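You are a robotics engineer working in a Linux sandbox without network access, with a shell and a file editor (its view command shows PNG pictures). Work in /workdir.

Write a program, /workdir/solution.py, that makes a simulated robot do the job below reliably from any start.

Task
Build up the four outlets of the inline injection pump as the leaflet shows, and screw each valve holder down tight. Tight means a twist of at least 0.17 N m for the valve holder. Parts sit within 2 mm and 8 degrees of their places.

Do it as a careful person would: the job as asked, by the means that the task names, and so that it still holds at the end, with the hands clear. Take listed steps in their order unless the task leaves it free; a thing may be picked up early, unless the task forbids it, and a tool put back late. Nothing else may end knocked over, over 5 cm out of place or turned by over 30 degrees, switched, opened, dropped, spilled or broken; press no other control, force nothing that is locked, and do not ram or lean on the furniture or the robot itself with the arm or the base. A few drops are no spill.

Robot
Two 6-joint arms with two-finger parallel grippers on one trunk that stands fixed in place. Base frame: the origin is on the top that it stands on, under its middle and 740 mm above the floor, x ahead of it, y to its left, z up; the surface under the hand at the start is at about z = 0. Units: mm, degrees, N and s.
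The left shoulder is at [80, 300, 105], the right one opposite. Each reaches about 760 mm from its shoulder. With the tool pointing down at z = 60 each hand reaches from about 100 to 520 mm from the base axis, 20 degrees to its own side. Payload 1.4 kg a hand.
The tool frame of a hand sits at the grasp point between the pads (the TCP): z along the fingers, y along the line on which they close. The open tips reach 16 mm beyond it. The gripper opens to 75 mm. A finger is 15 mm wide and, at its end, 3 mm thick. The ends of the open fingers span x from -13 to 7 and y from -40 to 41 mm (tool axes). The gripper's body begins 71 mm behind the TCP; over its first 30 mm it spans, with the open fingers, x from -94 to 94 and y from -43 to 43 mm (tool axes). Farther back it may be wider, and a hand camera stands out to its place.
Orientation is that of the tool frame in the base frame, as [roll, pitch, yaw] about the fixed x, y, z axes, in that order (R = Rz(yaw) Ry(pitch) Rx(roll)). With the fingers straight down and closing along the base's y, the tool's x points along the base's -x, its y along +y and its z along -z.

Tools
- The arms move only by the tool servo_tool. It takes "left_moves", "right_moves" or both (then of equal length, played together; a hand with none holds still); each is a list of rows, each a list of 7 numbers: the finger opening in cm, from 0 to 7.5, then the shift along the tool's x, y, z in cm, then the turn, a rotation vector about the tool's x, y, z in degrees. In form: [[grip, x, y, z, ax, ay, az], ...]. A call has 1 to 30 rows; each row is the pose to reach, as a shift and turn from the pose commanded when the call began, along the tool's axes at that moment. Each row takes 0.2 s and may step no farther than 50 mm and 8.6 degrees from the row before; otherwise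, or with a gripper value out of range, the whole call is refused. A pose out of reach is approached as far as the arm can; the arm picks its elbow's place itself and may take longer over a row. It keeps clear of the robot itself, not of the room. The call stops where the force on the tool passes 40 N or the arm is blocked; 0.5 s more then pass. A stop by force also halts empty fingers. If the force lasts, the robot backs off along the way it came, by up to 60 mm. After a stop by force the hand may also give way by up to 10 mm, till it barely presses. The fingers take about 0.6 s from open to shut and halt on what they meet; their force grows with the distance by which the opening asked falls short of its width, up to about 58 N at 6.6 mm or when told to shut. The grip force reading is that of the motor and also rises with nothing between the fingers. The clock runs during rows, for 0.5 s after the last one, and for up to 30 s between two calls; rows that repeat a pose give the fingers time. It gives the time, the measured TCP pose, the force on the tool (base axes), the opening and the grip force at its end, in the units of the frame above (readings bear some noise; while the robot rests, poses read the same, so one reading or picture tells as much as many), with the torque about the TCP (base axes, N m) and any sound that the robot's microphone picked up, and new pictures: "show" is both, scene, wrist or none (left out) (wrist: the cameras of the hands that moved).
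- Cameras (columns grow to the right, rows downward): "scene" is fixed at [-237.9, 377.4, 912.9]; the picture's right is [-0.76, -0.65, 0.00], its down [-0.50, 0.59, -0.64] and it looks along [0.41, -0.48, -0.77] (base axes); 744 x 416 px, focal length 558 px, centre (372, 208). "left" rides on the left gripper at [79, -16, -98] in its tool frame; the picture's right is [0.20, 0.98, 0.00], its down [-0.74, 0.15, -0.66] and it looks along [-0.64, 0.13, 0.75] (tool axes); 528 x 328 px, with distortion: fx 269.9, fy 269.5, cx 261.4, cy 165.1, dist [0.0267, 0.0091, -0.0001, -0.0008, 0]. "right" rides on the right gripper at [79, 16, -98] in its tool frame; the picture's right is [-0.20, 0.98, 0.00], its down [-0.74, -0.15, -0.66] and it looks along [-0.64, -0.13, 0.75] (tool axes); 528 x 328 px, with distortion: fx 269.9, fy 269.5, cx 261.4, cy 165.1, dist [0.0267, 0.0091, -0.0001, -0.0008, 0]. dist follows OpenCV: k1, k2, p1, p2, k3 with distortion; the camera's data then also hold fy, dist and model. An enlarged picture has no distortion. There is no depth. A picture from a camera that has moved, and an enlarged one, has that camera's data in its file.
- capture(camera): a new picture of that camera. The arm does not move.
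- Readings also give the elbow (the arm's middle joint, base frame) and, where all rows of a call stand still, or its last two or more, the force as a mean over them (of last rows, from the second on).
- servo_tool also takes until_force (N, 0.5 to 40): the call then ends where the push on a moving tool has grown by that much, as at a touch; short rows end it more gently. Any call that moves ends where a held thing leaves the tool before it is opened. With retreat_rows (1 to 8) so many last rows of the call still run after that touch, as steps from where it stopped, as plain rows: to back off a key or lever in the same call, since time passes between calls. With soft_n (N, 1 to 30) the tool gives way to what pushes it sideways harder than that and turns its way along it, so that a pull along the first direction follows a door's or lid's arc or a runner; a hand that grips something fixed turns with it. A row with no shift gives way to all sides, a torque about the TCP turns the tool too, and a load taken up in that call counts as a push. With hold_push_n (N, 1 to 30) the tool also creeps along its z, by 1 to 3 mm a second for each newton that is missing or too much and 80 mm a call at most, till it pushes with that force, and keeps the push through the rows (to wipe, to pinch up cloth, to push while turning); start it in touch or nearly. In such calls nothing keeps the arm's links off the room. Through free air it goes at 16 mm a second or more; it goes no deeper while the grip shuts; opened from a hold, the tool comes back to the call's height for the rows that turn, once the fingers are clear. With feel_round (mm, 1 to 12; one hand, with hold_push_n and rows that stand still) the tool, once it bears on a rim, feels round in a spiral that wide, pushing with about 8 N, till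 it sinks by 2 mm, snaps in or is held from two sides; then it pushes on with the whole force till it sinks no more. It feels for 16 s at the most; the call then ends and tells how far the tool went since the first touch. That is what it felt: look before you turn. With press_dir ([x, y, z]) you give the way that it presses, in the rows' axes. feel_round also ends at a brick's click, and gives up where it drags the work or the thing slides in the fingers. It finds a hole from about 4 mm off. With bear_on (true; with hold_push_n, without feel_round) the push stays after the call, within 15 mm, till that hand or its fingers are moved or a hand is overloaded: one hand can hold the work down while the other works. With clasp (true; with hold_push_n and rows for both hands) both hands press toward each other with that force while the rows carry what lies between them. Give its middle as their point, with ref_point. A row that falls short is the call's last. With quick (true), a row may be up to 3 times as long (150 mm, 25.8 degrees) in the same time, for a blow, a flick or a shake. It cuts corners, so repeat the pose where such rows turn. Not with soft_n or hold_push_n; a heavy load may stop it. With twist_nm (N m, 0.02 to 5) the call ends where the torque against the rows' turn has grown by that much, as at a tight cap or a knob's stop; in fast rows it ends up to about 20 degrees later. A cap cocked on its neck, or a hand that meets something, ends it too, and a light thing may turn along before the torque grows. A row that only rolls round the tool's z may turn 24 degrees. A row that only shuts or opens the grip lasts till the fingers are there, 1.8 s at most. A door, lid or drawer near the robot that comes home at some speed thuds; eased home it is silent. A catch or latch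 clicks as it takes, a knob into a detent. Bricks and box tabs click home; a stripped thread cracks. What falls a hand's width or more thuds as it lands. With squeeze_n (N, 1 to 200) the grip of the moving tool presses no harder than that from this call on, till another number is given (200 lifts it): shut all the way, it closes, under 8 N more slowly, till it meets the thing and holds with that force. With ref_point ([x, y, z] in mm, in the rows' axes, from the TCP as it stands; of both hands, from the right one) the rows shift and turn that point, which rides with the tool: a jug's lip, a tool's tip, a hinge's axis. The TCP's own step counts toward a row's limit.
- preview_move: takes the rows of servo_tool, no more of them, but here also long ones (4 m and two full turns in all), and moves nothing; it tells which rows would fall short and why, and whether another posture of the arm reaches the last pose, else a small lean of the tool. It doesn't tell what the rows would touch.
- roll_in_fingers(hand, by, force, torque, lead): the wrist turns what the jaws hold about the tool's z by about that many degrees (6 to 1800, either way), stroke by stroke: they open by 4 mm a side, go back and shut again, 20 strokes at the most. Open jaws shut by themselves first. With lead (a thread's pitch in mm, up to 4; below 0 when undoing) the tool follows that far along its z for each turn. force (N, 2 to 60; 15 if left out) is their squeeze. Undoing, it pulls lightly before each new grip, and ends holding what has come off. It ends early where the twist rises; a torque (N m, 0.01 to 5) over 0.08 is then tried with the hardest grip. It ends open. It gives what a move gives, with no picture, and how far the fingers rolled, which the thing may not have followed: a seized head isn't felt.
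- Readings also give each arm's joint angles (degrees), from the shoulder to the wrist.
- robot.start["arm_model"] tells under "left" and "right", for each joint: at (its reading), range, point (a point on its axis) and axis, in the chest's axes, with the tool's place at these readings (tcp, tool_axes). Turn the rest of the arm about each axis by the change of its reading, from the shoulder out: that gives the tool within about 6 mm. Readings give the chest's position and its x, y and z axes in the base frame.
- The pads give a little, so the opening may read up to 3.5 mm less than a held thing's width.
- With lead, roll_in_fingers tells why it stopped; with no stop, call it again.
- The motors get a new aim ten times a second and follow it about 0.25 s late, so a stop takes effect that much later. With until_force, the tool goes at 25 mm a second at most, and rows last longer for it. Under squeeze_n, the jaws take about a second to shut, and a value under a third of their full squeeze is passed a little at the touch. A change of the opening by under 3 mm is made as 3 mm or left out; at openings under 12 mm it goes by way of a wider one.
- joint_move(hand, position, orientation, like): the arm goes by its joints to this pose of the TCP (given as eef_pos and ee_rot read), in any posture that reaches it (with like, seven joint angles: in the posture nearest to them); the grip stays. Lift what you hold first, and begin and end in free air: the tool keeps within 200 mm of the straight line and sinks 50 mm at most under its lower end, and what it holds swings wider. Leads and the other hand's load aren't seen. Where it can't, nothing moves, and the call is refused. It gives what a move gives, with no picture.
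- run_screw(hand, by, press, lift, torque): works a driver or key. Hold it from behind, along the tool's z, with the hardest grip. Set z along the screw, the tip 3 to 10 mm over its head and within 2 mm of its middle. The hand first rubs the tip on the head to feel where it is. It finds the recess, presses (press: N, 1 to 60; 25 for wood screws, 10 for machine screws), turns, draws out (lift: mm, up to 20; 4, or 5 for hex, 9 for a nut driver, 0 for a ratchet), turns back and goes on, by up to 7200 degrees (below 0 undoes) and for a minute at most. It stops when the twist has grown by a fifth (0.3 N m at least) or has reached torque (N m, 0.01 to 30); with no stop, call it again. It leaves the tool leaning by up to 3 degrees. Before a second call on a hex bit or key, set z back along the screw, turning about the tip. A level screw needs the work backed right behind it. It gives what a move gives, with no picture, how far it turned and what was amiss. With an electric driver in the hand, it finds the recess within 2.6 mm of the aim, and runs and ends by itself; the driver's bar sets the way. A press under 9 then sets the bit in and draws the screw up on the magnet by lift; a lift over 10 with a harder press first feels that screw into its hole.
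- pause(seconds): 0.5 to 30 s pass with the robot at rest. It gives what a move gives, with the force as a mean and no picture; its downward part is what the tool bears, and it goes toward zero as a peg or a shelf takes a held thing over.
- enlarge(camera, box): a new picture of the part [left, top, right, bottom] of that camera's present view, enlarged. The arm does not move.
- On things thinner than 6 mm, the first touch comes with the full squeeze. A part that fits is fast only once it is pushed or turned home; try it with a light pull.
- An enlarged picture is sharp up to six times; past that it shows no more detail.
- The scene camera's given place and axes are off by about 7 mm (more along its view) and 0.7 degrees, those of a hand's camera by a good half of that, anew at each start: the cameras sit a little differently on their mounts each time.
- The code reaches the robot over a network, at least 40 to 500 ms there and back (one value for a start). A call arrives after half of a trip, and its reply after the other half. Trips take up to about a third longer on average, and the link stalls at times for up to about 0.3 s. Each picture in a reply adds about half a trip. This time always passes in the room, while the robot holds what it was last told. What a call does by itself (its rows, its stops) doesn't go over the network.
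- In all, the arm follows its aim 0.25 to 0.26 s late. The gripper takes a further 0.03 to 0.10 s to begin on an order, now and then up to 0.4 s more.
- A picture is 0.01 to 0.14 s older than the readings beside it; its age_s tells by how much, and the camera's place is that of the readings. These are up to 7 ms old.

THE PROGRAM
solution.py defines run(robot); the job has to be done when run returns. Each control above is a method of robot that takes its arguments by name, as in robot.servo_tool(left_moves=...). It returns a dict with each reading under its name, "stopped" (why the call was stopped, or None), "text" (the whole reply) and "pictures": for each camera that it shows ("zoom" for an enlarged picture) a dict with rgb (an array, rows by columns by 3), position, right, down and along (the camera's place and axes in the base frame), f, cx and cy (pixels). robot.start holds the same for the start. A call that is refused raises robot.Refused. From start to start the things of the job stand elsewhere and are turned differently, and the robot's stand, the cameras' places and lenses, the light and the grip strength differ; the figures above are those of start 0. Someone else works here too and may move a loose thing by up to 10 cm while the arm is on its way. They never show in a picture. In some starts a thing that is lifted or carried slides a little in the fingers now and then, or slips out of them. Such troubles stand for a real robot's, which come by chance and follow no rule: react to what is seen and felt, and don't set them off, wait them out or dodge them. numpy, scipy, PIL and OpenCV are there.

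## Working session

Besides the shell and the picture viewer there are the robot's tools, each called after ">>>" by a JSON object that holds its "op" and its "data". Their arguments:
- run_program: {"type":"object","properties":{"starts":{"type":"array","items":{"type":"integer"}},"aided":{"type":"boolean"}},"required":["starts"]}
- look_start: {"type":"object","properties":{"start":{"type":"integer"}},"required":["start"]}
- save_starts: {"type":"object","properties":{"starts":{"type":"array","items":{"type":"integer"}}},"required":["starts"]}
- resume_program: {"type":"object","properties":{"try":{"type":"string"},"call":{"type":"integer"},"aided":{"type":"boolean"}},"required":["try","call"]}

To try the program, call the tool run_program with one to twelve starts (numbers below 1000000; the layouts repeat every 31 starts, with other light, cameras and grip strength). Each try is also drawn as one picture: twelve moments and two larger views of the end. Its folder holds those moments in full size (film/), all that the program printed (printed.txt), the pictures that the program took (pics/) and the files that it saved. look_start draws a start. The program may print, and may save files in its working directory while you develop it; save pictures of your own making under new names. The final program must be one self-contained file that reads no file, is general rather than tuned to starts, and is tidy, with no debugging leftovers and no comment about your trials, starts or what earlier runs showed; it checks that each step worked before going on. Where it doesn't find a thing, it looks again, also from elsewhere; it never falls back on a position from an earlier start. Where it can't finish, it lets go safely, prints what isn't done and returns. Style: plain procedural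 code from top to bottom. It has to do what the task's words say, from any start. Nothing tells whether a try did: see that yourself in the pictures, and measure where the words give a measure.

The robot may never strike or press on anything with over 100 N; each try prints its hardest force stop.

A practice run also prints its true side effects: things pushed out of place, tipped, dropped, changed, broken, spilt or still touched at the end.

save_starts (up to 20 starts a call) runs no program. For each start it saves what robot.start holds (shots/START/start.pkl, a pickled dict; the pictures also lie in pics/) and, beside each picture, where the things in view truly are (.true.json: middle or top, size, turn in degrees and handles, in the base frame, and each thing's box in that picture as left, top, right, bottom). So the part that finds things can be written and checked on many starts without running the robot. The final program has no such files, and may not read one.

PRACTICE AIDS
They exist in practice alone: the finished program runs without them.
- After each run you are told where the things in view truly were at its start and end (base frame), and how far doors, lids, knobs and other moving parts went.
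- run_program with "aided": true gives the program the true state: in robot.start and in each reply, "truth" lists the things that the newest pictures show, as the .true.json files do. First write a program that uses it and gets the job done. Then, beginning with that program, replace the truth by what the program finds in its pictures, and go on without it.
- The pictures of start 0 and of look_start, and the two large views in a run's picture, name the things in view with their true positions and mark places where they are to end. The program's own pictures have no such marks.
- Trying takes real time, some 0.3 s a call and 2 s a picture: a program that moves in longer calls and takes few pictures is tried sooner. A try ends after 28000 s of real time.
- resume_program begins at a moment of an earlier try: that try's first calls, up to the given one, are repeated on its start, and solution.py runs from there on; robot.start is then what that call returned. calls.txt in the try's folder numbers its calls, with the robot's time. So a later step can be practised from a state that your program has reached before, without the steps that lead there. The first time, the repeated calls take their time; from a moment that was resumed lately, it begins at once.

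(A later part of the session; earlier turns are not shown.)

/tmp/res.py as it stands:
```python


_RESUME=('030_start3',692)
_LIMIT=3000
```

```bash
cd /workdir && cat src/d_arm.py src/f_looks.py
```

```text
# ---------------------------------------------------------------- the arm's model and its calibration
# The calibration holds six joint offsets, six joint compliances, a twist of the tool and the stand's shift and lean.

JOINTS = [0, 1, 3, 4, 5, 6]
EXPECTED = np.r_[0.01, 1.5, 1.5, 2.5, 2.5, 2.5, 0.01, 0.5, 0.5, 0.8, 0.8, 0.01, 1, 0.5, 1, [0.4] * 3, 12, 12, 1.5, 0.3, 0.3]
PLAY = np.diag(np.square([0.5, 0.5, 0.5, 0.15, 0.15, 0.15]))


def arm_of(hand):
    m, start = S.robot.start['arm_model'][hand], S.robot.start
    return SimpleNamespace(
        hand=hand, chest=from_axes(*start['chest axes'], start['chest position']), zero=np.array(m['at'])[JOINTS],
        axes=unit(np.array(m['axis'])[JOINTS]), points=np.array(m['point'])[JOINTS],
        limits=np.array(m['range'])[JOINTS].T, tool=from_axes(*m['tool_axes'], m['tcp']))


def chain(q):
    """The tool's pose at joint angles q, the joints' points, and the tool's motion for a degree of each joint."""
    arm, T, axes, points = S.arm, S.arm.chest, [], []
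    for axis, point, angle in zip(arm.axes, arm.points, q - arm.zero):
        axes.append(T[:3, :3] @ axis)
        points.append(apply(T, point))
        step = pose(turn=axis * angle)
        step[:3, 3] = point - step[:3, :3] @ point
        T = T @ step
    T = T @ arm.tool
    axes, points = np.array(axes), np.array(points)
    return T, points, np.c_[np.radians(np.cross(axes, T[:3, 3] - points)) @ T[:3, :3], axes @ T[:3, :3]].T


def adjoint(T):
    R = T[:3, :3]
    return np.block([[R, np.radians(np.cross(T[:3, 3], R.T).T)], [0 * R, R]])


def true_chain(q):
    """As chain, for where the calibrated working arm truly is; also how that depends on the calibration."""
    T, p, J = chain(q)
    axes = J[3:].T @ T[:3, :3].T
    masses = np.array([0, 1.3, 1.0, 0.45, 0.4, 0.7])
    centres = np.vstack([(p[:4] + p[1:5]) / 2, p[5], apply(T, (-43, 0, -90))])
    moment = np.cumsum((masses[:, None] * centres)[::-1], 0)[::-1] - np.cumsum(masses[::-1])[::-1, None] * p
    load = (np.cross(moment, (0, 0, -9.81e-3)) * axes).sum(1)
    T, p, J = chain(q + S.cal[:6] + S.cal[6:12] * load)
    T = pose(S.cal[18:21], (*S.cal[21:], 0)) @ T @ twist(S.cal[12:18])
    return T, p, J, np.c_[J, J * load, np.eye(6), adjoint(inv(T))[:, :5]]


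def tool_at(q):
    return S.fix @ true_chain(q)[0]


def solve(model, goal, q, limits):
    """Joint angles near q at which the model's tool is at the goal, or None."""
    for _ in range(25):
        T, _, J = model(q)[:3]
        error = untwist(inv(T) @ goal)
        if norm(error) < 0.01:
            return q
        step = np.linalg.solve(J.T @ J + 1e-4 * np.eye(6), J.T @ error)
        new = np.clip(q + step * min(1, 30 / np.abs(step).max()), *limits)
        if norm(new - q) < 1e-4:
            break
        q = new
    return None


def first_guess(goal):
    heading, side = bearing(goal[:3, 3]), np.sign(S.arm.axes[0, 2])
    return np.r_[side * heading, 15, 80, 60, 90, side * np.clip(wrap(heading - yaw_of(goal) + 180), -110, 110)]


def joints_for(goal, q=None, margin=1.0):
    """Joint angles that put the working tool truly at the goal, or None."""
    limits = S.arm.limits + [[margin], [-margin]]
    return solve(true_chain, inv(S.fix) @ goal, first_guess(goal) if q is None else q, limits)


def within_reach(goal, q=None):
    """Joint angles that bring the tool as near to the goal as they can. It rather leans than leaves its place."""
    def misfit(q):
        T = tool_at(q)
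        return np.r_[(apply(T, (0, 0, TIP)) - apply(goal, (0, 0, TIP))) * (1, 1, 3), 0.5 * untwist(inv(goal) @ T)[3:]]

    found, limits = joints_for(goal, q, 3.0), S.arm.limits + [[3], [-3]]
    if found is None:
        start = np.clip(first_guess(goal) if q is None else q, *limits)
        found = least_squares(misfit, start, bounds=limits, xtol=1e-4, ftol=1e-3, max_nfev=30).x
    return found


def foot_of(arm):
    return apply(arm.chest, arm.points[0]) * (1, 1, 0)


def bearing(point):
    x, y, _ = point - foot_of(S.arm)
    return np.degrees(np.arctan2(y, x))


def calibrate():
    """Fit the calibration and the poses of pump and board to all sightings of them. At the start, the fingertips are
    taken to have been about where they were read."""
    n, table = len(EXPECTED), inv(S.pump.pose) @ S.table.pose
    anchors = list({id(s.anchor): s.anchor for s in S.sightings}.values())
    for tolerance in (3000, 1000, 300, 100, 40, 40, 40):
        H = np.diag(1 / np.square(np.r_[EXPECTED, np.tile([14, 14, 0.7, 5], len(anchors))]))
        pull = H @ np.r_[-S.cal, np.ravel([untwist(inv(a.pose) @ a.spotted)[[0, 1, 2, 5]] for a in anchors])]
        T, _, _, by_cal = true_chain(S.arm.zero)
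        J = T[:2, :3] @ by_cal[:3]
        H[:n, :n] += J.T @ J
        pull[:n] += J.T @ (chain(S.arm.zero)[0] - T)[:2, 3]
        for s in S.sightings:
            T, _, _, by_cal = true_chain(s.q)
            k = n + 4 * [a is s.anchor for a in anchors].index(True)
            J = np.zeros((6, len(H)))
            J[:, :n], J[:, k:k + 4] = by_cal, -adjoint(inv(s.tool))[:, (0, 1, 2, 5)]
            error = untwist(inv(T) @ s.anchor.pose @ s.tool)
            W = s.weight / (1 + error @ s.weight @ error / tolerance)
            H += J.T @ W @ J
            pull += J.T @ W @ error
        x = np.linalg.solve(H, pull)
        S.cal = S.cal + x[:n]
        for a, d in zip(anchors, x[n:].reshape(-1, 4)):
            a.pose = a.pose @ flat(*d)
    S.fix, S.table.pose = np.eye(4), S.pump.pose @ table


# ---------------------------------------------------------------- looking with the hand camera

def hand_picture(raw, q, width):
    pic = prepare(raw, tool_at(q) @ S.camera)
    pic.q, pic.width = q, width
    return aim(pic)


def aim(pic, T=None):
    """Set the picture's camera, and the fingers in front of it, by the present calibration or by a tool's pose."""
    T = tool_at(pic.q) if T is None else T
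    pic.camera, pic.cover = T @ S.camera, [(T, fingers(round(pic.width), 1.2))]
    return pic


def pictures(point=None, zoom=3.0):
    """The hand camera's present picture, and an enlarged one round the point."""
    hand = S.arm.hand
    raw = S.reply['pictures'].get(hand) or S.robot.capture(camera=hand)['pictures'][hand]
    pics = [hand_picture(raw, S.q, S.width)]
    if point is not None:
        size = np.array(pics[0].rgb.shape[1::-1])
        middle = np.clip(project(pics[0], point), size / zoom / 2, size - size / zoom / 2)
        corners = np.r_[middle - size / zoom / 2, middle + size / zoom / 2]
        pics.append(hand_picture(S.robot.enlarge(camera=hand, box=corners.tolist())['pictures']['zoom'], S.q, S.width))
    return pics


def find_fingers(pics):
    """Set where the camera is on the hand, by the fingers' outline in pictures with the same opening."""
    edges = []
    for s in (1, -1):
        y = pics[0].width / 2 + 0.07
        edges += line((5.5, s * y, 15.5), (-5, s * y, 15.5)) + line((-6.5, s * y, 14.3), (-21, s * y, -5.3))
        edges += line((6.43, s * (y + 3.26), 12.5), (6.69, s * (y + 5.87), -2.5))
        edges += line((6.2, s * (y + 0.4), 15.6), (6.5, s * (y + 2.2), 15.9)) * 2
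    form = shape(edges, [], step=0.8)
    mean = SimpleNamespace(**vars(pics[0]))
    mean.im = np.percentile([features(pic.rgb, 0.7) for pic in pics], 70, axis=0).astype('f4') * np.float32([1, 0, 0])
    mean.gx, mean.gy = gradients(mean.im)
    mean.camera, mean.cover = S.camera, []
    points, ways = outline(edges, 1.5, np.zeros(3))
    normals = normals_of(mean, points, ways)[1]
    shifts = np.stack(np.meshgrid(*[np.arange(-10, 10.1, 1.0)] * 3), -1).reshape(-1, 3)
    g = contrast(mean, project(mean, points[:, None] + shifts), normals)
    start = pose(shifts[(g / (g + 0.05)).mean(0).argmax()])
    found = fit([mean], [(start, form)], [], start, (3, 3, 3, 0.2, 0.2, 0.2), (1.5, 1, 1, 0.7, 0.7, 0.7))
    S.camera = inv(found.motion @ start) @ S.camera
    return found.score


def held_thing():
    return [(tool() @ inv(S.hold), S.held.kind.form)] if S.held else []


def locate(pics, anchor, wide=0.0):
    """Correct the tool's pose by the pump or the board in the pictures, searching as wide as given. Gives the fit."""
    own = [p for p in S.parts if p.anchor is anchor is S.board]
    shown = [(anchor.pose, anchor.form)] + [(pose_of(p), p.kind.form) for p in own]
    others = [(pose_of(p), p.kind.form) for p in S.parts if p.anchor and not p.anchor is anchor is S.board]
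    others += [(a.pose, a.form) for a in (S.pump, S.board) if a is not anchor] + held_thing()
    T, start = tool_at(pics[0].q), np.eye(4)
    if wide:
        start = align(pics[0], shown, others, wide)
        found = fit(pics, [(start @ P, form) for P, form in shown], others, start @ T, (8, 8, 8, 3, 3, 3),
                    (5, 4, 4, 3, 3, 2, 2, 1.5, 1, 0.7, 0.7))
    else:
        found = fit(pics, shown, others, T, (1.5, 1.5, 1.5, 0.15, 0.15, 0.15), (3, 2, 1.5, 1, 0.7, 0.4))
    found.good = found.score > 0.35 and found.count > 60
    if found.good:
        S.fix = inv(found.motion @ start) @ S.fix
        spread = inv(found.info + np.eye(6) * 1e-2) * 2 + PLAY
        found.sighting = SimpleNamespace(q=pics[0].q, anchor=anchor, weight=inv(spread),
                                         tool=inv(anchor.pose) @ tool_at(pics[0].q))
        for pic in pics:
            aim(pic).doubt = 0.25
    return found


def locate_nearer(pics, point):
    """Correct the tool's pose by whichever of pump and board is nearer to the point and shows."""
    for anchor in sorted((S.pump, S.board), key=lambda a: norm(a.pose[:2, 3] - point[:2])):
        if locate(pics, anchor).good:
            break
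    return pics


def look(anchor, point, zoom=3.0, learn=False):
    """Pictures round the point, with the tool's pose corrected by the anchor. To learn keeps that for calibrating."""
    pics = pictures(point, zoom)
    if anchor is S.table:
        return locate_nearer(pics, point)
    found = locate(pics, anchor)
    if not found.good:
        found = locate(pics, anchor, 4)
    if not found.good:
        S.moved = anchor
        raise RuntimeError(f'the {anchor.name} is not where it was')
    if learn:
        S.sightings.append(found.sighting)
    return pics


def shows(pic, points, screens):
    """How well the picture shows each point: not behind the screens, and less at its rim, from afar or at a slant."""
    eye, seen = pic.camera[:3, 3], in_view(pic, points)
    if seen.any():
        seen[seen] = ~hidden(points[seen], eye, screens + pic.cover)
    uv = project(pic, points)
    inside = np.minimum(uv, pic.rgb.shape[1::-1] - uv).min(1).clip(0, 45) / 45
    return seen * inside * unit(eye - points)[:, 2].clip(0) ** 1.5 * np.minimum(1, 280 / norm(eye - points, axis=1))


def best_view(point, distances, worth, earlier, wary):
    """The way to the posture, unlike the earlier pictures', whose view of the point has most worth, or None.

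    A wary view keeps high over all that is not known yet, and over the holders to come.
    """
    S.fix, options = np.eye(4), []
    rays = unit(np.array([(0, -0.37, 1), (0, -0.17, 1), (-0.45, -0.33, 1), (0.45, -0.33, 1)]))
    for turn, lean in itertools.product(range(-105, 106, 35), range(-24, 37, 12)):
        R = flat(0, 0, 0, bearing(point)) @ pose(turn=(0, -lean, 0)) @ flat(0, 0, 0, turn) @ FLIP
        turned_by = [norm(untwist(inv(R) @ tool_at(pic.q))[3:]) for pic in earlier]
        for ray, distance in itertools.product(rays, distances):
            T = pose(point - apply(R @ S.camera, ray * distance)) @ R
            eye = aim(S.lens, T).camera[:3, 3]
            novelty = min([1] + [0.1 + wary * angle / 70 + 1.5 * norm(unit(pic.camera[:3, 3] - point) - unit(eye - point))
                                 for pic, angle in zip(earlier, turned_by)])
            if apply(T, (0, 0, TIP))[2] > 110 * wary:
                options.append((novelty * worth(S.lens), T))
    points, solids = hand_points(75), obstacles() + unseen() + [(S.pump.pose, CROWN)] * wary
    for merit, T in sorted(options, key=lambda option: -option[0]):
        q = joints_for(T, None, 3.0) if merit > 0 else None
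        way = q is not None and clearance(q, points, solids, 12 + 10 * wary) >= 1 and route(S.q, q, 75)
        if way and allowed(way, 75):
            return way
    return None


def views_of(points, count, distances, screens, zoom=None, slant=None):
    """The pictures of the points from up to count postures, if asked from about a slant. With a zoom they are near
    views, and enlarged too."""
    views, middle = [], points.mean(0)

    def worth(pic):
        off = 0 if slant is None else np.degrees(np.arccos(unit(pic.camera[:3, 3] - middle)[2])) - slant
        return shows(pic, points, screens).sum() / (1 + (off / 7) ** 2)

    for _ in range(count):
        way = best_view(middle, distances, worth, [view[0] for view in views], not zoom)
        if way:
            follow(way, None if S.held else 75, show='wrist')
            views.append(pictures(middle, zoom) if zoom else pictures())
    return views


def register(views, point):
    """Set the cameras of several views as well as the pump or the board in them allows."""
    for pics in views:
        S.fix = np.eye(4)
        locate_nearer([aim(pic) for pic in pics], point)
    S.fix = np.eye(4)
    return views


def middle_of(k, T):
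    return apply(T, (0, 0, k.height / 2))


def refit(pics, part, T, sigma, reaches):
    """Fit a part that is not held, starting from pose T. The motions are along level axes through its middle."""
    found = fit(pics, [(T, part.kind.form)], things(part), pose(middle_of(part.kind, T)), sigma, reaches)
    found.pose = found.motion @ T
    return found


def outline_score(pic, T, form):
    """How well the picture shows the outline of a thing at pose T against what is behind it."""
    uv, normals = normals_of(pic, *seen_edges(pic, [(T, form)], things()))
    hull = cv2.convexHull(project(pic, apply(T, form.corners)).astype('f4'))
    outer = [cv2.pointPolygonTest(hull, p, True) < 2 for p in uv]
    return support(pic, uv, normals)[outer].sum() / (sum(outer) + 3) if any(outer) else 0.0


def check_hold(pics):
    """See whether the held part has slid or turned in the fingers, and go by that from now on."""
    k, T = S.held.kind, tool() @ inv(S.hold)

    def fit_from(slide, sigma):
        start = T @ pose((0, 0, k.waist)) @ twist(slide) @ pose((0, 0, -k.waist))
        found = fit(pics, [(start, k.form)], things(), start @ pose((0, 0, k.waist)), sigma, (2, 1.5, 1, 0.6, 0.4))
        found.pose = found.motion @ start
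        found.slid = norm(middle_of(k, found.pose) - middle_of(k, T))
        found.tipped = lean_of(inv(T) @ found.pose)
        found.merit = found.score + outline_score(pics[-1], found.pose, k.form) - 0.03 * found.slid - 0.01 * found.tipped
        return found

    best = fit_from(np.zeros(6), (0.6, 0.3, 0.6, 0.5, 1.5, 2))
    if best.score < 0.5:
        slides = [(x, 0, z, 0, pivot, 0) for x in (-3, 0, 3) for z in (-5, -2.5, 0, 2.5) for pivot in (-12, 0, 12)]
        other = max((fit_from(slide, (2, 0.3, 2, 1, 6, 8)) for slide in slides), key=lambda found: found.merit)
        best = other if other.merit > best.merit + 0.2 else best
    if best.score > 0.4 and (best.slid > 1.0 or best.tipped > 1.5 + 30 / k.height):
        S.hold = inv(best.pose) @ tool()
```

```bash
cd /workdir && cat /tmp/x.py; cat mk.sh rs.sh; cat dev/rec.py; for s in 1 4 13 14; do echo == $s; cat runs/036_start$s/printed.txt | head -60; done
```

```text
_LIMIT=1500
_TROUBLES=20
_PRESS=[0]
_clamp=clamp
def clamp(width,**o):
    if _PRESS[0]: creep(shifted(tool(),-_PRESS[0]))
    a=fingertips();f=S.reply['right_force'];_clamp(width,**o);print('   clamp: tips',a.round(1),(fingertips()-a).round(1),f,S.reply['right_force'],'width',S.width)
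def build():
    k=KINDS[2];_PRESS[0]=0
    take_one(k,1);part=S.held;set_aside()
    for press,tilt in [(0,0),(1.5,0),(3,0),(0,12),(1.5,12),(3,12),(0,-20),(1.5,-20),(3,-20),(0,0),(1.5,0),(3,0)]:
        try:
            S.fix=np.eye(4);_PRESS[0]=press
            g=[g for g in grips_on(part,obstacles(part)) if _tilt(g[2])==tilt][0][1:]
            print('press',press,'tilt',tilt,'tip',apply(g[1],(0,0,TIP)).round(1),_ps(pose_of(part)))
            take(part,*g);print('   taken',untwist(g[1]@inv(S.hold)).round(1))
            set_aside()
        except Exception as e:
            print('Trouble',e);recover(fingertips())
            if not part.anchor or part.anchor is not S.table: break
#!/bin/bash
# mk.sh [extra files]  -> solution.py with the practice wrapper
cd /workdir; cat src/[a-y]_*.py "$@" dev/rec.py > solution.py; python3 -m py_compile solution.py && wc -l solution.py
#!/bin/bash
# rs.sh run call [extra python]  -> solution.py that resumes from that checkpoint
cd /workdir; printf "\n\n_RESUME=('$1',$2)\n$3\n" > /tmp/res.py; ./mk.sh /tmp/res.py

# ======== practice-only recording wrapper
import sys as _sy, pickle as _pk, time as _tm, traceback as _tb, os as _os, builtins as _bi, glob as _gl
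np.set_printoptions(suppress=True,linewidth=200)
_LOG=[];_N=[0];_OUT=[None];_HOOK=globals().get('_HOOK',[]);_RESUME=globals().get('_RESUME')
_T0=[_tm.time()];_SAID=[];_LIMIT=globals().get('_LIMIT',3600);_TROUBLES=globals().get('_TROUBLES',5)
def _log(*a):
    if _OUT[0] is None: _OUT[0]=open('detail.txt','w')
    _bi.print('%4d'%_N[0],*a,file=_OUT[0],flush=True)
def print(*a):
    _SAID.append(str(a[0]));_log('##',*a);_bi.print(_N[0],*a)
    if _sy.exc_info()[0] not in(None,RuntimeError,KeyboardInterrupt) and str(a[0])[:7] in('Trouble','Stopped'): print(_tb.format_exc()[-900:])
def _pack(r):
    d=dict(r);d['pictures']={c:{**{k:v for k,v in p.items() if k!='rgb'},'png':cv2.imencode('.png',np.asarray(p['rgb']),[16,1])[1]} for c,p in r.get('pictures',{}).items()};return d
class _Rec:
    def __init__(s,r): s.r=r;s.start=r.start;s.Refused=r.Refused;_LOG.extend([('skip',{},'')]*_N[0]);_LOG.append(('start',{},_pack(r.start)))
    def __getattr__(s,n):
        f=getattr(s.r,n)
        def g(**k):
            for h in _HOOK: k=h(n,k) or k
            if _tm.time()-_T0[0]>_LIMIT or sum(l.startswith('Trouble') for l in _SAID)>_TROUBLES: raise KeyboardInterrupt('dev limit')
            try: r=f(**k)
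            except s.Refused as e: _log('REFUSED',n,e);raise
            _LOG.append((n,k,_pack(r)));_N[0]+=1
            if r.get('stopped'): _log('   [stopped: %s]'%r['stopped'])
            if n=='servo_tool' and any(w in r['text'] for w in('thud','crack','click')): _log('   [sound]',[l for l in r['text'].split(chr(10)) if any(w in l for w in('thud','crack','click'))])
            return r
        return g
def _ps(T): return '(%.1f %.1f %.1f lean %.0f head %.0f)'%(*T[:3,3],lean_of(T),np.degrees(np.arctan2(T[1,2],T[0,2])) if lean_of(T)>2 else yaw_of(T))
_ST=[]
def _trace(name,before=None,after=None):
    f=globals()[name]
    def g(*a,**k):
        if before: before(*a,**k)
        _ST.append(name);t=_tm.process_time()
        try: r=f(*a,**k)
        finally: _ST.pop()
        if after: after(r,_tm.process_time()-t,*a,**k)
        return r
    globals()[name]=g
def _tilt(h): return round(np.degrees(np.arctan2(h[0,2],-h[2,2])))
def _traces():
    _trace('advance',lambda:_save('%d'%_N[0]))
    _trace('recover',lambda p:(setattr(S,'_at',p),_save('%d'%_N[0]),delattr(S,'_at'),_log('RECOVER',p.round())))
    _trace('survey',None,lambda r,t:_log('survey',S.cal.round(1),_ps(S.pump.pose),_ps(S.board.pose),'cpu %.0f'%t))
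    for n in('grip_for_bore','grip_to_set_aside'): _trace(n,None,lambda r,t,p,i='-':_log('PLAN',p.kind.name,'bore',i,_ps(pose_of(p)),r and('tilt',_tilt(r[1]),'yaw',round(yaw_of(r[0])),r[2]),'cpu %.1f'%t))
    _trace('washer_height',None,lambda r,t,*a:_log('    washer height',r))
    _trace('measure');_trace('locate',None,lambda r,t,pics,a,w=0:(not r.good or w or norm(r.x[:3])>2) and 'register' not in _ST and ('measure' not in _ST or w<4 and r.count>150) and 'locate_nearer' not in _ST and _log('     locate',a.name,w,r.x.round(1),round(r.score,2),r.count))
    _trace('refit',None,lambda r,t,pics,p,*a:_ST and _ST[-1] in('watch','sits') and _log('   ',_ST[-1],r.x.round(1),round(r.score,2),r.count,*(('err',untwist(inv(S._goal())@tool()).round(1)) if _ST[-1]=='watch' else())))
    _trace('watch');_trace('register');_trace('locate_nearer')
    _trace('take',lambda p,turn,hold,w:setattr(S,'_goal',lambda:pose_of(p)@turn@hold),lambda r,t,p,turn,hold,w:_log('  taken',untwist(hold@inv(S.hold)).round(1),S.width))
    _trace('fit',None,lambda r,t,*a:_ST and _ST[-1]=='check_hold' and a[4][0]<1 and setattr(S,'_h',(r.x.round(1),round(r.score,2))))
    _trace('check_hold',lambda p:setattr(S,'_old',S.hold),lambda r,t,p:S._old is not S.hold and _log('    HOLD CHANGED',untwist(S._old@inv(S.hold)).round(1),*S._h))
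    _trace('foot_in_bore',None,lambda r,t,i:_log('    foot',r.round(1),'held',*S._h,S.reply[S.arm.hand+'_force'],S.width))
    _trace('sits',None,lambda r,t,p:_log('  SITS' if r else '  NOT SITTING',p.kind.name,p.bore,'clock',S.reply['clock']))
    _trace('stir',lambda *a,**k:_log('    stir'))
    _trace('tap',lambda *a:print('tap'))
    _trace('set_aside',lambda:print('set aside',S.held.kind.name,_tilt(S.hold)))
    _trace('turn_holder',None,lambda r,t,i,h,z,a,**k:_log('    turn',round(a),np.round(r,1),'Mz',twist_felt(),S.reply[S.arm.hand+'_force'],S.width))
    _trace('watch_holder',None,lambda r,t,*a,**k:_log('   holder',np.round(r,1)))
    _trace('screw',None,lambda r,t,p:_log('  TIGHT',p.bore,S.reply['clock']))
    _trace('identify',None,lambda r,t,pics,p,c:_log('    identify',p.kind.name,_ps(r.pose),round(r.score,2),'cpu %.1f'%t))
    _trace('examine',lambda c:(setattr(S,'_pt',c),_save('e%d'%_N[0]),_log('  examine',c.round())),lambda r,t,c:(_log if 'survey' in _ST else print)('examined',c.round(),r and (r.kind.name,_ps(pose_of(r)),r.bore)))
    _trace('search',None,lambda r,t,pics,*a:_log('  searched',len(pics),'cpu %.1f'%t,'missing',[p.kind.name for p in missing()]))
    _trace('look_again',None,lambda r,t:_log('  looked again',len(r),'of',len(S.before)))
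_run=run
def run(robot):
    t=_T0[0]=_tm.time();_traces()
    try:
        if _RESUME:
            _N[0]=_RESUME[1];_restore(_Rec(robot),*_RESUME)
            if '_resumed' in globals(): _resumed()
            else:
                if hasattr(S,'_at'):
                    try: recover(vars(S).pop('_at'))
                    except RuntimeError as e: print('Trouble',e)
                build();withdraw()
        else: _run(_Rec(robot))
    except KeyboardInterrupt: print('dev limit')
    except BaseException: print(_tb.format_exc()[-900:])
    print('clock',S.reply['clock'],'pics',sum(len(r['pictures']) for _,_,r in _LOG if isinstance(r,dict)),'real s',round(_tm.time()-t),'cpu',round(_tm.process_time()))
    _pk.dump(_LOG,open('log.pkl','wb'))
_NAMES=('PUMP','BOARD','BARREL','VALVE','WASHER','SPRING','HOLDER')
class _P(_pk.Pickler):
    def persistent_id(s,o):
        if o is getattr(S,'robot',None): return 'robot'
        if isinstance(o,SimpleNamespace):
            for n in _NAMES:
                if o is globals()[n]: return n
            for i,k in enumerate(KINDS):
                if o is k: return 'K%d'%i
class _U(_pk.Unpickler):
    def persistent_load(s,n): return None if n=='robot' else KINDS[int(n[1])] if n[0]=='K' else globals()[n]
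def _save(name):
    slim=[SimpleNamespace(**{k:v for k,v in vars(p).items() if k not in('im','gx','gy','field')}) for p in getattr(S,'before',[])]
    _P(open('ck_%s.pkl'%name,'wb')).dump({**vars(S),'before':slim,'reply':None,'_goal':None,'_n':_N[0]});_log('ck')
def _restore(robot,run,name):
    d=_U(open(_gl.glob('/workdir/runs/%s*/ck_%s.pkl'%(run,name))[0],'rb')).load();vars(S).update({'in_vain':[],'at_first':[],'back':0,'last_seen':None,'knocked':False,**d});S.cal=S.cal if len(S.cal)>21 else np.insert(S.cal,18,[0,0]);S.robot=robot;note(robot.start);S.aim=d.get('aim',S.q)
    for p in S.parts: p.tries=getattr(p,'tries',0);p.done=getattr(p,'done',p.bore is not None)
    for p in S.before+[S.lens]: p.im=features(p.rgb,0.8);p.gx,p.gy=gradients(p.im);p.field=cv2.GaussianBlur(directions(p.im),(0,0),1.6);p.doubt=2.6
== 1
82    clamp: tips [ 294.5 -283.3   18.2] [0.  0.1 0. ] [-1.4, -0.3, 0.2] [-0.9, 0.1, 0.6] width 20.9
84 set aside copper washer 4
98 examined [  55. -540.    5.] ('copper washer', '(55.8 -537.5 -1.3 lean 0 head -0)', None)
100 press 0 tilt 0 tip [0.4 0.  0.4] (55.8 -537.5 -1.3 lean 0 head -0)
126    clamp: tips [  54.6 -540.5   -1. ] [0.  0.1 0. ] [-0.2, -2.7, 15.1] [-0.4, -2.6, 13.4] width 20.2
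128    taken [ 0.2 -0.2 -0.5 -0.1 -0.3  0.1]
128 set aside copper washer 0
141 examined [  55. -540.    1.] ('copper washer', '(56.6 -536.3 -0.6 lean 0 head -0)', None)
143 press 1.5 tilt 0 tip [0.4 0.  0.4] (56.6 -536.3 -0.6 lean 0 head -0)
173    clamp: tips [  54.6 -538.6   -0.7] [-0.2  0.2 -0.2] [-0.2, -2.9, 12.6] [-0.8, -0.8, 14.8] width 20.9
175    taken [ 0.8 -0.2 -0.6 -0.  -0.7  0.1]
175 set aside copper washer -1
188 examined [  55. -540.    1.] ('copper washer', '(55.0 -536.8 -0.7 lean 0 head -0)', None)
192 press 3 tilt 0 tip [0.4 0.  0.4] (55.0 -536.8 -0.7 lean 0 head -0)
221    clamp: tips [  54.8 -540.4   -1.2] [ 0.4  1.1 -0. ] [-0.3, -2.6, 18.5] [0.1, -1.4, 18.4] width 20.9
223    taken [-0.8 -0.2 -0.6 -0.1 -0.4 -0. ]
223 set aside copper washer 0
236 examined [  55. -540.    1.] ('copper washer', '(56.1 -536.3 -0.2 lean 0 head -0)', None)
242 press 0 tilt 12 tip [3.4 0.  1.1] (56.1 -536.3 -0.2 lean 0 head -0)
275    clamp: tips [  61.9 -535.7    0.5] [-0.8  2.5  0.1] [-1.2, 0.1, 25.3] [-0.3, 1.9, 25.0] width 20.0
277    taken [ 2.1 -0.3 -1.6 -0.5 -0.2  0.3]
277 set aside copper washer 12
291 examined [  55. -540.    1.] ('copper washer', '(59.0 -534.0 -0.5 lean 0 head -0)', None)
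296 Trouble list index out of range
296 Traceback (most recent call last):
  File "solution.py", line 2056, in build
    g=[g for g in grips_on(part,obstacles(part)) if _tilt(g[2])==tilt][0][1:]
      ~~~~~~~~~~~~~~~~~~~~~~~~~~~~~~~~~~~~~~~~~~~~~~~~~~~~~~~~~~~~~~~~^^^
IndexError: list index out of range

302 Trouble list index out of range
302 Traceback (most recent call last):
  File "solution.py", line 2056, in build
    g=[g for g in grips_on(part,obstacles(part)) if _tilt(g[2])==tilt][0][1:]
      ~~~~~~~~~~~~~~~~~~~~~~~~~~~~~~~~~~~~~~~~~~~~~~~~~~~~~~~~~~~~~~~~^^^
IndexError: list index out of range

308 Trouble list index out of range
308 Traceback (most recent call last):
  File "solution.py", line 2056, in build
    g=[g for g in grips_on(part,obstacles(part)) if _tilt(g[2])==tilt][0][1:]
      ~~~~~~~~~~~~~~~~~~~~~~~~~~~~~~~~~~~~~~~~~~~~~~~~~~~~~~~~~~~~~~~~^^^
IndexError: list index out of range

314 Trouble list index out of range
314 Traceback (most recent call last):
  File "solution.py", line 2056, in build
    g=[g for g in grips_on(part,obstacles(part)) if _tilt(g[2])==tilt][0][1:]
      ~~~~~~~~~~~~~~~~~~~~~~~~~~~~~~~~~~~~~~~~~~~~~~~~~~~~~~~~~~~~~~~~^^^
IndexError: list index out of range

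320 Trouble list index out of range
320 Traceback (most recent call last):
  File "solution.py", line 2056, in build
    g=[g for g in grips_on(part,obstacles(part)) if _tilt(g[2])==tilt][0][1:]
      ~~~~~~~~~~~~~~~~~~~~~~~~~~~~~~~~~~~~~~~~~~~~~~~~~~~~~~~~~~~~~~~~^^^
IndexError: list index out of range

326 press 0 tilt 0 tip [0.4 0.  0.4] (59.0 -534.0 -0.5 lean 0 head -0)
350 Trouble the fingers did not get round a copper washer
== 4
84    clamp: tips [ 282.5 -284.9   17.9] [ 0.5 -0.7 -0.1] [-0.2, -0.3, 0.4] [-0.8, 0.1, -0.1] width 21.0
86 set aside copper washer 0
100 examined [160. -85.   5.] ('copper washer', '(153.8 -82.8 -1.0 lean 0 head -0)', None)
103 press 0 tilt 0 tip [0.4 0.  0.4] (153.8 -82.8 -1.0 lean 0 head -0)
137 Trouble the fingers did not get round a copper washer
144 press 1.5 tilt 0 tip [0.4 0.  0.4] (154.6 -83.6 -2.9 lean 1 head -1)
182 Trouble the fingers did not get round a copper washer
184 Trouble list index out of range
184 Traceback (most recent call last):
  File "solution.py", line 2056, in build
    g=[g for g in grips_on(part,obstacles(part)) if _tilt(g[2])==tilt][0][1:]
      ~~~~~~~~~~~~~~~~~~~~~~~~~~~~~~~~~~~~~~~~~~~~~~~~~~~~~~~~~~~~~~~~^^^
IndexError: list index out of range

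186 Trouble list index out of range
186 Traceback (most recent call last):
  File "solution.py", line 2056, in build
    g=[g for g in grips_on(part,obstacles(part)) if _tilt(g[2])==tilt][0][1:]
      ~~~~~~~~~~~~~~~~~~~~~~~~~~~~~~~~~~~~~~~~~~~~~~~~~~~~~~~~~~~~~~~~^^^
IndexError: list index out of range

188 Trouble list index out of range
188 Traceback (most recent call last):
  File "solution.py", line 2056, in build
    g=[g for g in grips_on(part,obstacles(part)) if _tilt(g[2])==tilt][0][1:]
      ~~~~~~~~~~~~~~~~~~~~~~~~~~~~~~~~~~~~~~~~~~~~~~~~~~~~~~~~~~~~~~~~^^^
IndexError: list index out of range

190 Trouble list index out of range
190 Traceback (most recent call last):
  File "solution.py", line 2056, in build
    g=[g for g in grips_on(part,obstacles(part)) if _tilt(g[2])==tilt][0][1:]
      ~~~~~~~~~~~~~~~~~~~~~~~~~~~~~~~~~~~~~~~~~~~~~~~~~~~~~~~~~~~~~~~~^^^
IndexError: list index out of range

192 Trouble list index out of range
192 Traceback (most recent call last):
  File "solution.py", line 2056, in build
    g=[g for g in grips_on(part,obstacles(part)) if _tilt(g[2])==tilt][0][1:]
      ~~~~~~~~~~~~~~~~~~~~~~~~~~~~~~~~~~~~~~~~~~~~~~~~~~~~~~~~~~~~~~~~^^^
IndexError: list index out of range

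192 Stopped: 7.75 is not a number from 0 to 7.5.
192 ecover(fingertips())
                       ~~~~~~~^^^^^^^^^^^^^^
  File "solution.py", line 2098, in g
    try: r=f(*a,**k)
           ~^^^^^^^^
  File "solution.py", line 1991, in recover
    let_go(S.width + 8)
    ~~~~~~^^^^^^^^^^^^^
  File "solution.py", line 679, in let_go
    play([S.aim] * 3, opening, squeeze_n=200, **options)
    ~~~~^^^^^^^^^^^^^^^^^^^^^^^^^^^^^^^^^^^^^^^^^^^^^^^^
  File "solution.py", line 650, in play
    note(S.robot.servo_tool(**rows_for(steps[k:k + 30], S.opening), **asked))
         ~~~~~~~~~~~~~~~~~~^^^^^^^^^^^^^^^^^^^^^^^^^^^^^^^^^^^^^^^^^^^^^^^^^
  File "solution.py", line 2084, in g
    try: r=f(**k)
           ~^^^^^
== 13
83    clamp: tips [ 231.3 -305.6   18.8] [ 0.1  0.3 -0.1] [-0.3, 0.7, 0.6] [-0.8, -1.1, 0.1] width 21.0
85 set aside copper washer 0
88 Stopped: a copper washer has slipped out of the fingers.
90 Not done: outlet 1 lacks its pump barrel, delivery valve, copper washer, valve spring, valve holder.
90 Not done: outlet 2 lacks its pump barrel, delivery valve, copper washer, valve spring, valve holder.
90 Not done: outlet 3 lacks its pump barrel, delivery valve, copper washer, valve spring, valve holder.
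90 Not done: outlet 4 lacks its pump barrel, delivery valve, copper washer, valve spring, valve holder.
90 clock 276.3 pics 44 real s 218 cpu 51
== 14
102 Stopped: there is no free way.
104 Not done: outlet 1 lacks its pump barrel, delivery valve, copper washer, valve spring, valve holder.
104 Not done: outlet 2 lacks its pump barrel, delivery valve, copper washer, valve spring, valve holder.
104 Not done: outlet 3 lacks its pump barrel, delivery valve, copper washer, valve spring, valve holder.
104 Not done: outlet 4 lacks its pump barrel, delivery valve, copper washer, valve spring, valve holder.
104 clock 255.2 pics 38 real s 218 cpu 61
```

```bash
cd /workdir && sed -n 1,200p runs/036_start4/detail.txt | cut -c1-190 | sed -n 10,110p; echo; grep -n "watch\|clamp\|Trouble" runs/036_start1/detail.txt | cut -c1-190 | tail -60
```

```text
  24      locate parts board 3 [ 0.4  1.2  2.3  0.1 -0.2  0.1] 0.67 1636
  40 ck
  40   examine [ 165. -510.   26.]
  48     identify valve holder (164.9 -512.6 0.8 lean 0 head 43) 0.72 cpu 3.1
  48 examined [ 165. -510.   26.] ('valve holder', '(164.9 -512.6 0.8 lean 0 head 43)', None)
  48 ck
  48   examine [ 160. -460.   26.]
  56     identify valve holder (159.1 -461.5 1.4 lean 0 head 28) 0.72 cpu 3.1
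  56 examined [ 160. -460.   26.] ('valve holder', '(159.1 -461.5 1.4 lean 0 head 28)', None)
  56 ck
  56   examine [ 115. -530.   26.]
  62     identify valve holder (114.2 -524.7 -0.0 lean 0 head 16) 0.71 cpu 2.9
  62 examined [ 115. -530.   26.] ('valve holder', '(114.2 -524.7 -0.0 lean 0 head 16)', None)
  62 ck
  62   examine [ 185. -555.   26.]
  70     identify valve holder (182.6 -556.9 -0.2 lean 0 head 3) 0.69 cpu 3.0
  70 examined [ 185. -555.   26.] ('valve holder', '(182.6 -556.9 -0.2 lean 0 head 3)', None)
  70   searched 15 cpu 19.6 missing []
  70 survey [ 0.   0.5 -0.8  1.6  0.2 -0.2 -0.   0.1  0.2  0.3  0.6  0.  -0.7  0.  -0.3 -0.3  0.  -0.   7.6  1.4  0.2  0.3 -0.9] (275.3 -540.3 125.8 lean 0 head -90) (356.1 -278.6 -0.3 lean 
  72 PLAN copper washer bore 1 (282.6 -285.5 19.7 lean 0 head -109) ('tilt', 0, 'yaw', 160, 22) cpu 0.5
  75     watch [-0.1  0.1 -0.  -0.   0.1  0. ] 0.88 218 err [  0.6  -0.  -50.6  -0.1   0.2  -0.2]
  80     watch [ 0.1  0.  -0.  -0.   0.1  0.1] 0.86 214 err [-0.1  0.1  0.8 -0.   0.2 -0. ]
  83     watch [ 0.   0.  -0.  -0.   0.1  0.1] 0.87 214 err [-0.   0.3  0.5 -0.  -0.  -0. ]
  84 ##    clamp: tips [ 282.5 -284.9   17.9] [ 0.5 -0.7 -0.1] [-0.2, -0.3, 0.4] [-0.8, 0.1, -0.1] width 21.0
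  85     watch [-0.4  0.3 -0.  -0.   0.1 -0.2] 0.83 150 err [ 0.1  0.1  0.4 -0.  -0.1  0.1]
  86   taken [ 0.1 -0.1  0.3  0.1  0.1 -0. ] 21.0
  86 ## set aside copper washer 0
  93 ck
  93   examine [160. -85.   5.]
 100     identify copper washer (153.8 -82.8 -1.0 lean 0 head -0) 0.87 cpu 0.7
 100 ## examined [160. -85.   5.] ('copper washer', '(153.8 -82.8 -1.0 lean 0 head -0)', None)
 103 ## press 0 tilt 0 tip [0.4 0.  0.4] (153.8 -82.8 -1.0 lean 0 head -0)
 107     watch [ 0.3  0.1 -1.3  0.   0.  -0.9] 0.96 216 err [ -0.3  -0.1 -68.9   0.2  -0.2  -0.1]
 115     watch [-0.3  0.2  0.3  0.  -0.1 -0. ] 0.93 216 err [ 0.5  1.1 -1.6 -0.2  0.2 -0.1]
 120     watch [ 0.  -0.3 -0.1  0.  -0.1 -0. ] 0.93 216 err [ 0.4  0.4 -1.  -0.4  0.1  0. ]
 126     watch [-0.1  0.1 -0.2 -0.  -0.1 -0.1] 0.93 216 err [ 0.2  0.8 -1.  -0.2  0.4  0.1]
 131     watch [ 0.  -0.  -0.3  0.  -0.1  0. ] 0.93 216 err [ 0.4  0.6 -1.1 -0.2  0.  -0.1]
 137     watch [-0.1 -0.3 -0.3  0.  -0.1 -0.1] 0.93 216 err [ 0.5  0.4 -1.  -0.2  0.3 -0. ]
 137 ## Trouble the fingers did not get round a copper washer
 137 ck
 137 RECOVER [154. -83.  -1.]
 144 ## press 1.5 tilt 0 tip [0.4 0.  0.4] (154.6 -83.6 -2.9 lean 1 head -1)
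 147     watch [ 0.1  0.   0.1 -0.  -0.  -0. ] 0.96 218 err [  0.   -1.8 -68.9   0.8  -0.1   0.1]
 155     watch [-1.   0.3  0.4 -0.  -0.1 -0.1] 0.93 214 err [ 1.  -0.5 -2.1 -0.1  0.  -0.2]
 162     watch [-0.3 -0.1 -0.3  0.  -0.1 -0.1] 0.92 214 err [ 0.3 -0.9 -1.3  0.2  0.2 -0.3]
 169     watch [-0.7 -1.1 -1.2 -0.  -0.  -0.6] 0.92 214 err [ 1.  -1.8 -0.4  0.2  0.2 -0.1]
 175     watch [-0.3 -0.3 -1.2 -0.  -0.  -0.5] 0.92 214 err [ 0.6 -1.1 -0.5  0.4  0.2 -0.1]
 182     watch [-0.5 -0.9 -1.3 -0.1  0.  -0.9] 0.91 214 err [ 1.3 -1.6 -0.5  0.3  0.1 -0. ]
 182 ## Trouble the fingers did not get round a copper washer
 182 ck
 182 RECOVER [153. -87.  -4.]
 184 ## Trouble list index out of range
 184 ## Traceback (most recent call last):
  File "solution.py", line 2056, in build
    g=[g for g in grips_on(part,obstacles(part)) if _tilt(g[2])==tilt][0][1:]
      ~~~~~~~~~~~~~~~~~~~~~~~~~~~~~~~~~~~~~~~~~~~~~~~~~~~~~~~~~~~~~~~~^^^
IndexError: list index out of range

 184 ck
 184 RECOVER [159. -78.  21.]
 186 ## Trouble list index out of range
 186 ## Traceback (most recent call last):
  File "solution.py", line 2056, in build
    g=[g for g in grips_on(part,obstacles(part)) if _tilt(g[2])==tilt][0][1:]
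      ~~~~~~~~~~~~~~~~~~~~~~~~~~~~~~~~~~~~~~~~~~~~~~~~~~~~~~~~~~~~~~~~^^^
IndexError: list index out of range

 186 ck
 186 RECOVER [157. -77.  34.]
 188 ## Trouble list index out of range
 188 ## Traceback (most recent call last):
  File "solution.py", line 2056, in build
    g=[g for g in grips_on(part,obstacles(part)) if _tilt(g[2])==tilt][0][1:]
      ~~~~~~~~~~~~~~~~~~~~~~~~~~~~~~~~~~~~~~~~~~~~~~~~~~~~~~~~~~~~~~~~^^^
IndexError: list index out of range

 188 ck
 188 RECOVER [156. -77.  47.]
 190 ## Trouble list index out of range
 190 ## Traceback (most recent call last):
  File "solution.py", line 2056, in build
    g=[g for g in grips_on(part,obstacles(part)) if _tilt(g[2])==tilt][0][1:]
      ~~~~~~~~~~~~~~~~~~~~~~~~~~~~~~~~~~~~~~~~~~~~~~~~~~~~~~~~~~~~~~~~^^^
IndexError: list index out of range

 190 ck
 190 RECOVER [157. -76.  61.]
 192 ## Trouble list index out of range
 192 ## Traceback (most recent call last):
  File "solution.py", line 2056, in build
    g=[g for g in grips_on(part,obstacles(part)) if _tilt(g[2])==tilt][0][1:]
      ~~~~~~~~~~~~~~~~~~~~~~~~~~~~~~~~~~~~~~~~~~~~~~~~~~~~~~~~~~~~~~~~^^^
IndexError: list index out of range

 192 ck
 192 RECOVER [157. -75.  76.]
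 192 REFUSED servo_tool 7.75 is not a number from 0 to 7.5
 192 ## Stopped: 7.75 is not a number from 0 to 7.5.
 192 ## ecover(fingertips())
                       ~~~~~~~^^^^^^^^^^^^^^
  File "solution.py", line 2098, in g

31:  82 ##    clamp: tips [ 294.5 -283.3   18.2] [0.  0.1 0. ] [-1.4, -0.3, 0.2] [-0.9, 0.1, 0.6] width 20.9
32:  83     watch [ 0.1  0.  -0.   0.  -0.   0.1] 0.85 154 err [ 0.1  0.4  0.5 -0.1  0.1  0.2]
40: 103     watch [-0.1 -0.4 -0.2 -0.1  0.  -0. ] 0.96 218 err [  0.8  -0.5 -71.5   0.   -0.1  -0.1]
41: 108     watch [ 0.3 -0.3 -0.2 -0.2  0.1  0. ] 0.94 216 err [-0.3 -0.1 -0.8 -0.1 -0.3  0.2]
42: 112     watch [ 0.8 -0.5 -0.2 -0.1  0.1 -0.1] 0.93 216 err [-0.3  0.6 -0.8  0.1 -0.1 -0.2]
43: 117     watch [ 0.1 -0.  -0.3 -0.2  0.1  0. ] 0.93 216 err [ 0.2 -0.  -0.7 -0.  -0.1 -0.1]
44: 121     watch [-0.3  0.1 -0.1 -0.1  0.1 -0.1] 0.93 216 err [ 0.2 -0.2 -0.9  0.   0.2 -0.1]
45: 125     watch [-0.3  0.1 -0.1 -0.2  0.1  0.1] 0.93 216 err [ 0.2 -0.3 -0.8 -0.   0.   0.1]
46: 126 ##    clamp: tips [  54.6 -540.5   -1. ] [0.  0.1 0. ] [-0.2, -2.7, 15.1] [-0.4, -2.6, 13.4] width 20.2
47: 127     watch [-0.1  0.1  0.5 -0.1  0.   0. ] 0.91 148 err [ 0.2  0.  -0.9 -0.1  0.2  0.1]
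56: 146     watch [-0.4 -0.2 -0.8 -0.1  0.  -0. ] 0.96 220 err [ -0.6  -0.  -69.4   0.    0.    0. ]
57: 150     watch [ 0.2 -0.8 -0.4 -0.1  0.1 -0. ] 0.95 214 err [ 0.4 -0.  -0.4  0.1  0.1  0.1]
58: 155     watch [-0.2 -0.2 -0.1 -0.1  0.1 -0. ] 0.94 214 err [ 0.7 -0.6 -0.8 -0.1  0.3  0.1]
59: 161     watch [ 0.1 -0.1 -0.  -0.2  0.1 -0. ] 0.94 214 err [ 1.  -0.1 -0.9  0.1  0.2 -0. ]
60: 166     watch [ 0.1 -0.2 -0.1 -0.2  0.1 -0. ] 0.94 214 err [ 0.7  0.1 -0.8 -0.1  0.3 -0.1]
61: 171     watch [-0.2  0.  -0.3 -0.2  0.1  0.1] 0.94 214 err [ 0.9  0.  -0.6 -0.1  0.2 -0. ]
62: 173 ##    clamp: tips [  54.6 -538.6   -0.7] [-0.2  0.2 -0.2] [-0.2, -2.9, 12.6] [-0.8, -0.8, 14.8] width 20.9
63: 174     watch [-0.   0.3  0.2 -0.1  0.1 -0.1] 0.93 156 err [ 0.9 -0.3 -0.8  0.   0.6  0.2]
72: 195     watch [ 0.3 -0.3 -0.3 -0.1  0.   0. ] 0.96 220 err [  0.6  -0.6 -70.2  -0.    0.1   0.1]
73: 199     watch [ 0.4 -0.8 -0.2 -0.1  0.   0. ] 0.93 214 err [-0.3  0.  -0.4  0.2 -0.1  0.1]
74: 204     watch [ 0.7  0.1 -0.2 -0.1  0.   0. ] 0.93 214 err [-0.8  0.1 -0.7  0.2 -0.3 -0.1]
75: 209     watch [ 0.2 -0.  -0.4 -0.1  0.   0. ] 0.93 214 err [-0.9 -0.4 -0.6  0.  -0.3 -0.3]
76: 214     watch [ 0.1  0.  -0.2 -0.1  0.   0.1] 0.93 214 err [-0.9 -0.5 -0.7  0.1 -0.1 -0.2]
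77: 219     watch [ 0.2  0.1 -0.2 -0.1  0.   0.1] 0.93 214 err [-0.6 -0.3 -0.9  0.1 -0.2  0. ]
78: 221 ##    clamp: tips [  54.8 -540.4   -1.2] [ 0.4  1.1 -0. ] [-0.3, -2.6, 18.5] [0.1, -1.4, 18.4] width 20.9
79: 222     watch [-0.4  1.1 -0.2 -0.   0.  -0.1] 0.93 156 err [ 0.2 -0.1 -0.5 -0.1  0.4  0.1]
88: 245     watch [ 0.9 -0.4  0.1 -0.1 -0.1  0.1] 0.96 216 err [-15.6   1.8 -69.5   0.4   0.1  -0.1]
89: 253     watch [ 0.5  0.3  0.8 -0.1 -0.1  0. ] 0.87 216 err [ 0.3  0.3 -2.3 -0.2  0.3 -0. ]
90: 260     watch [-0.3 -0.  -0.1 -0.1 -0.1 -0. ] 0.87 216 err [ 1.2  0.1 -1.2  0.2  0.3 -0.1]
91: 265     watch [-0.1  0.2 -0.7 -0.  -0.1  0.1] 0.86 216 err [ 1.   0.1 -0.5 -0.1  0.3  0.2]
92: 270     watch [-0.1  0.5 -0.9 -0.1 -0.   0. ] 0.86 216 err [ 0.9 -0.2 -0.3 -0.2  0.3  0.1]
93: 274     watch [ 0.3  1.1 -0.6 -0.  -0.   0.1] 0.87 216 err [ 0.3  0.4 -0.4 -0.   0.3 -0.1]
94: 275 ##    clamp: tips [  61.9 -535.7    0.5] [-0.8  2.5  0.1] [-1.2, 0.1, 25.3] [-0.3, 1.9, 25.0] width 20.0
95: 276     watch [ 0.5 -0.2 -0.6  0.  -0.   0.1] 0.85 158 err [ 1.2  1.7 -1.3 -0.4  0.2  0.3]
103: 296 ## Trouble list index out of range
112: 302 ## Trouble list index out of range
121: 308 ## Trouble list index out of range
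130: 314 ## Trouble list index out of range
139: 320 ## Trouble list index out of range
149: 329     watch [-0.4 -0.7 -0.6 -0.1  0.   0.2] 0.96 220 err [  0.8  -0.  -69.8   0.2   0.2  -0.1]
150: 333     watch [-0.7 -0.7 -0.5 -0.2  0.   0.3] 0.93 214 err [ 0.3  0.2 -0.2  0.2 -0.1  0.2]
151: 337     watch [ 0.2 -0.2  0.  -0.1  0.   0.2] 0.94 214 err [ 0.3  0.  -0.9 -0.1 -0.1  0.1]
152: 341     watch [ 0.  -0.1 -0.3 -0.1  0.   0.1] 0.92 214 err [ 0.3 -0.3 -0.7  0.3 -0.2  0.1]
153: 346     watch [ 0.3  0.  -0.1 -0.1  0.   0.1] 0.93 214 err [ 0.4  0.  -0.9 -0.1  0.1  0.1]
154: 350     watch [ 0.4 -0.  -0.3 -0.1  0.   0.1] 0.93 214 err [ 0.5  0.1 -0.8  0.1 -0.1 -0. ]
155: 350 ## Trouble the fingers did not get round a copper washer
159: 358     watch [ 0.2 -0.3 -0.  -0.1  0.  -0. ] 0.96 220 err [ -1.4   0.4 -69.3  -0.2   0.1  -0.3]
160: 365     watch [-0.6 -0.3  0.2 -0.2  0.1 -0.3] 0.94 214 err [ 0.1  0.3 -1.5 -0.1  0.   0.1]
161: 369     watch [-0.3  0.2 -0.4 -0.2  0.1 -0.2] 0.94 214 err [ 0.4  0.3 -0.7 -0.1  0.2  0.2]
162: 374     watch [-0.4  0.1 -0.1 -0.2  0.1 -0.2] 0.94 214 err [ 0.3  0.2 -1.  -0.1 -0.1  0.2]
163: 380     watch [ 0.1  0.2 -0.1 -0.2  0.1 -0.1] 0.94 214 err [ 0.5  0.6 -1.1 -0.3  0.1 -0. ]
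164: 384     watch [-0.2  0.2 -0.5 -0.1  0.1 -0.4] 0.94 214 err [ 0.4  0.4 -0.8 -0.1  0.4  0. ]
165: 384 ## Trouble the fingers did not get round a copper washer
169: 393     watch [-0.  -0.   0.5 -0.   0.  -0.1] 0.96 218 err [ -1.4  -1.1 -69.6   0.9   0.1  -0.2]
170: 401     watch [ 0.9 -0.4 -0.3  0.1  0.1 -1.2] 0.94 216 err [ 0.5 -1.1 -1.3  0.1 -0.1 -0.1]
171: 408     watch [ 0.2  0.2 -0.2  0.1  0.  -0.9] 0.93 218 err [ 0.8 -1.1 -1.4  0.3  0.2 -0.1]
172: 415     watch [ 0.3  0.3 -0.3  0.1  0.1 -0.9] 0.94 216 err [ 1.1 -1.1 -1.2  0.2  0.  -0.2]
173: 422     watch [ 0.1  1.3 -1.1  0.1  0.  -2.3] 0.93 218 err [ 1.8 -1.8 -0.3  0.5  0.5 -0.1]
174: 429     watch [ 0.2  0.7 -1.3  0.1  0.  -2.3] 0.93 218 err [ 2.2 -1.6 -0.1  0.5  0.1  0. ]
175: 429 ## Trouble the fingers did not get round a copper washer
```

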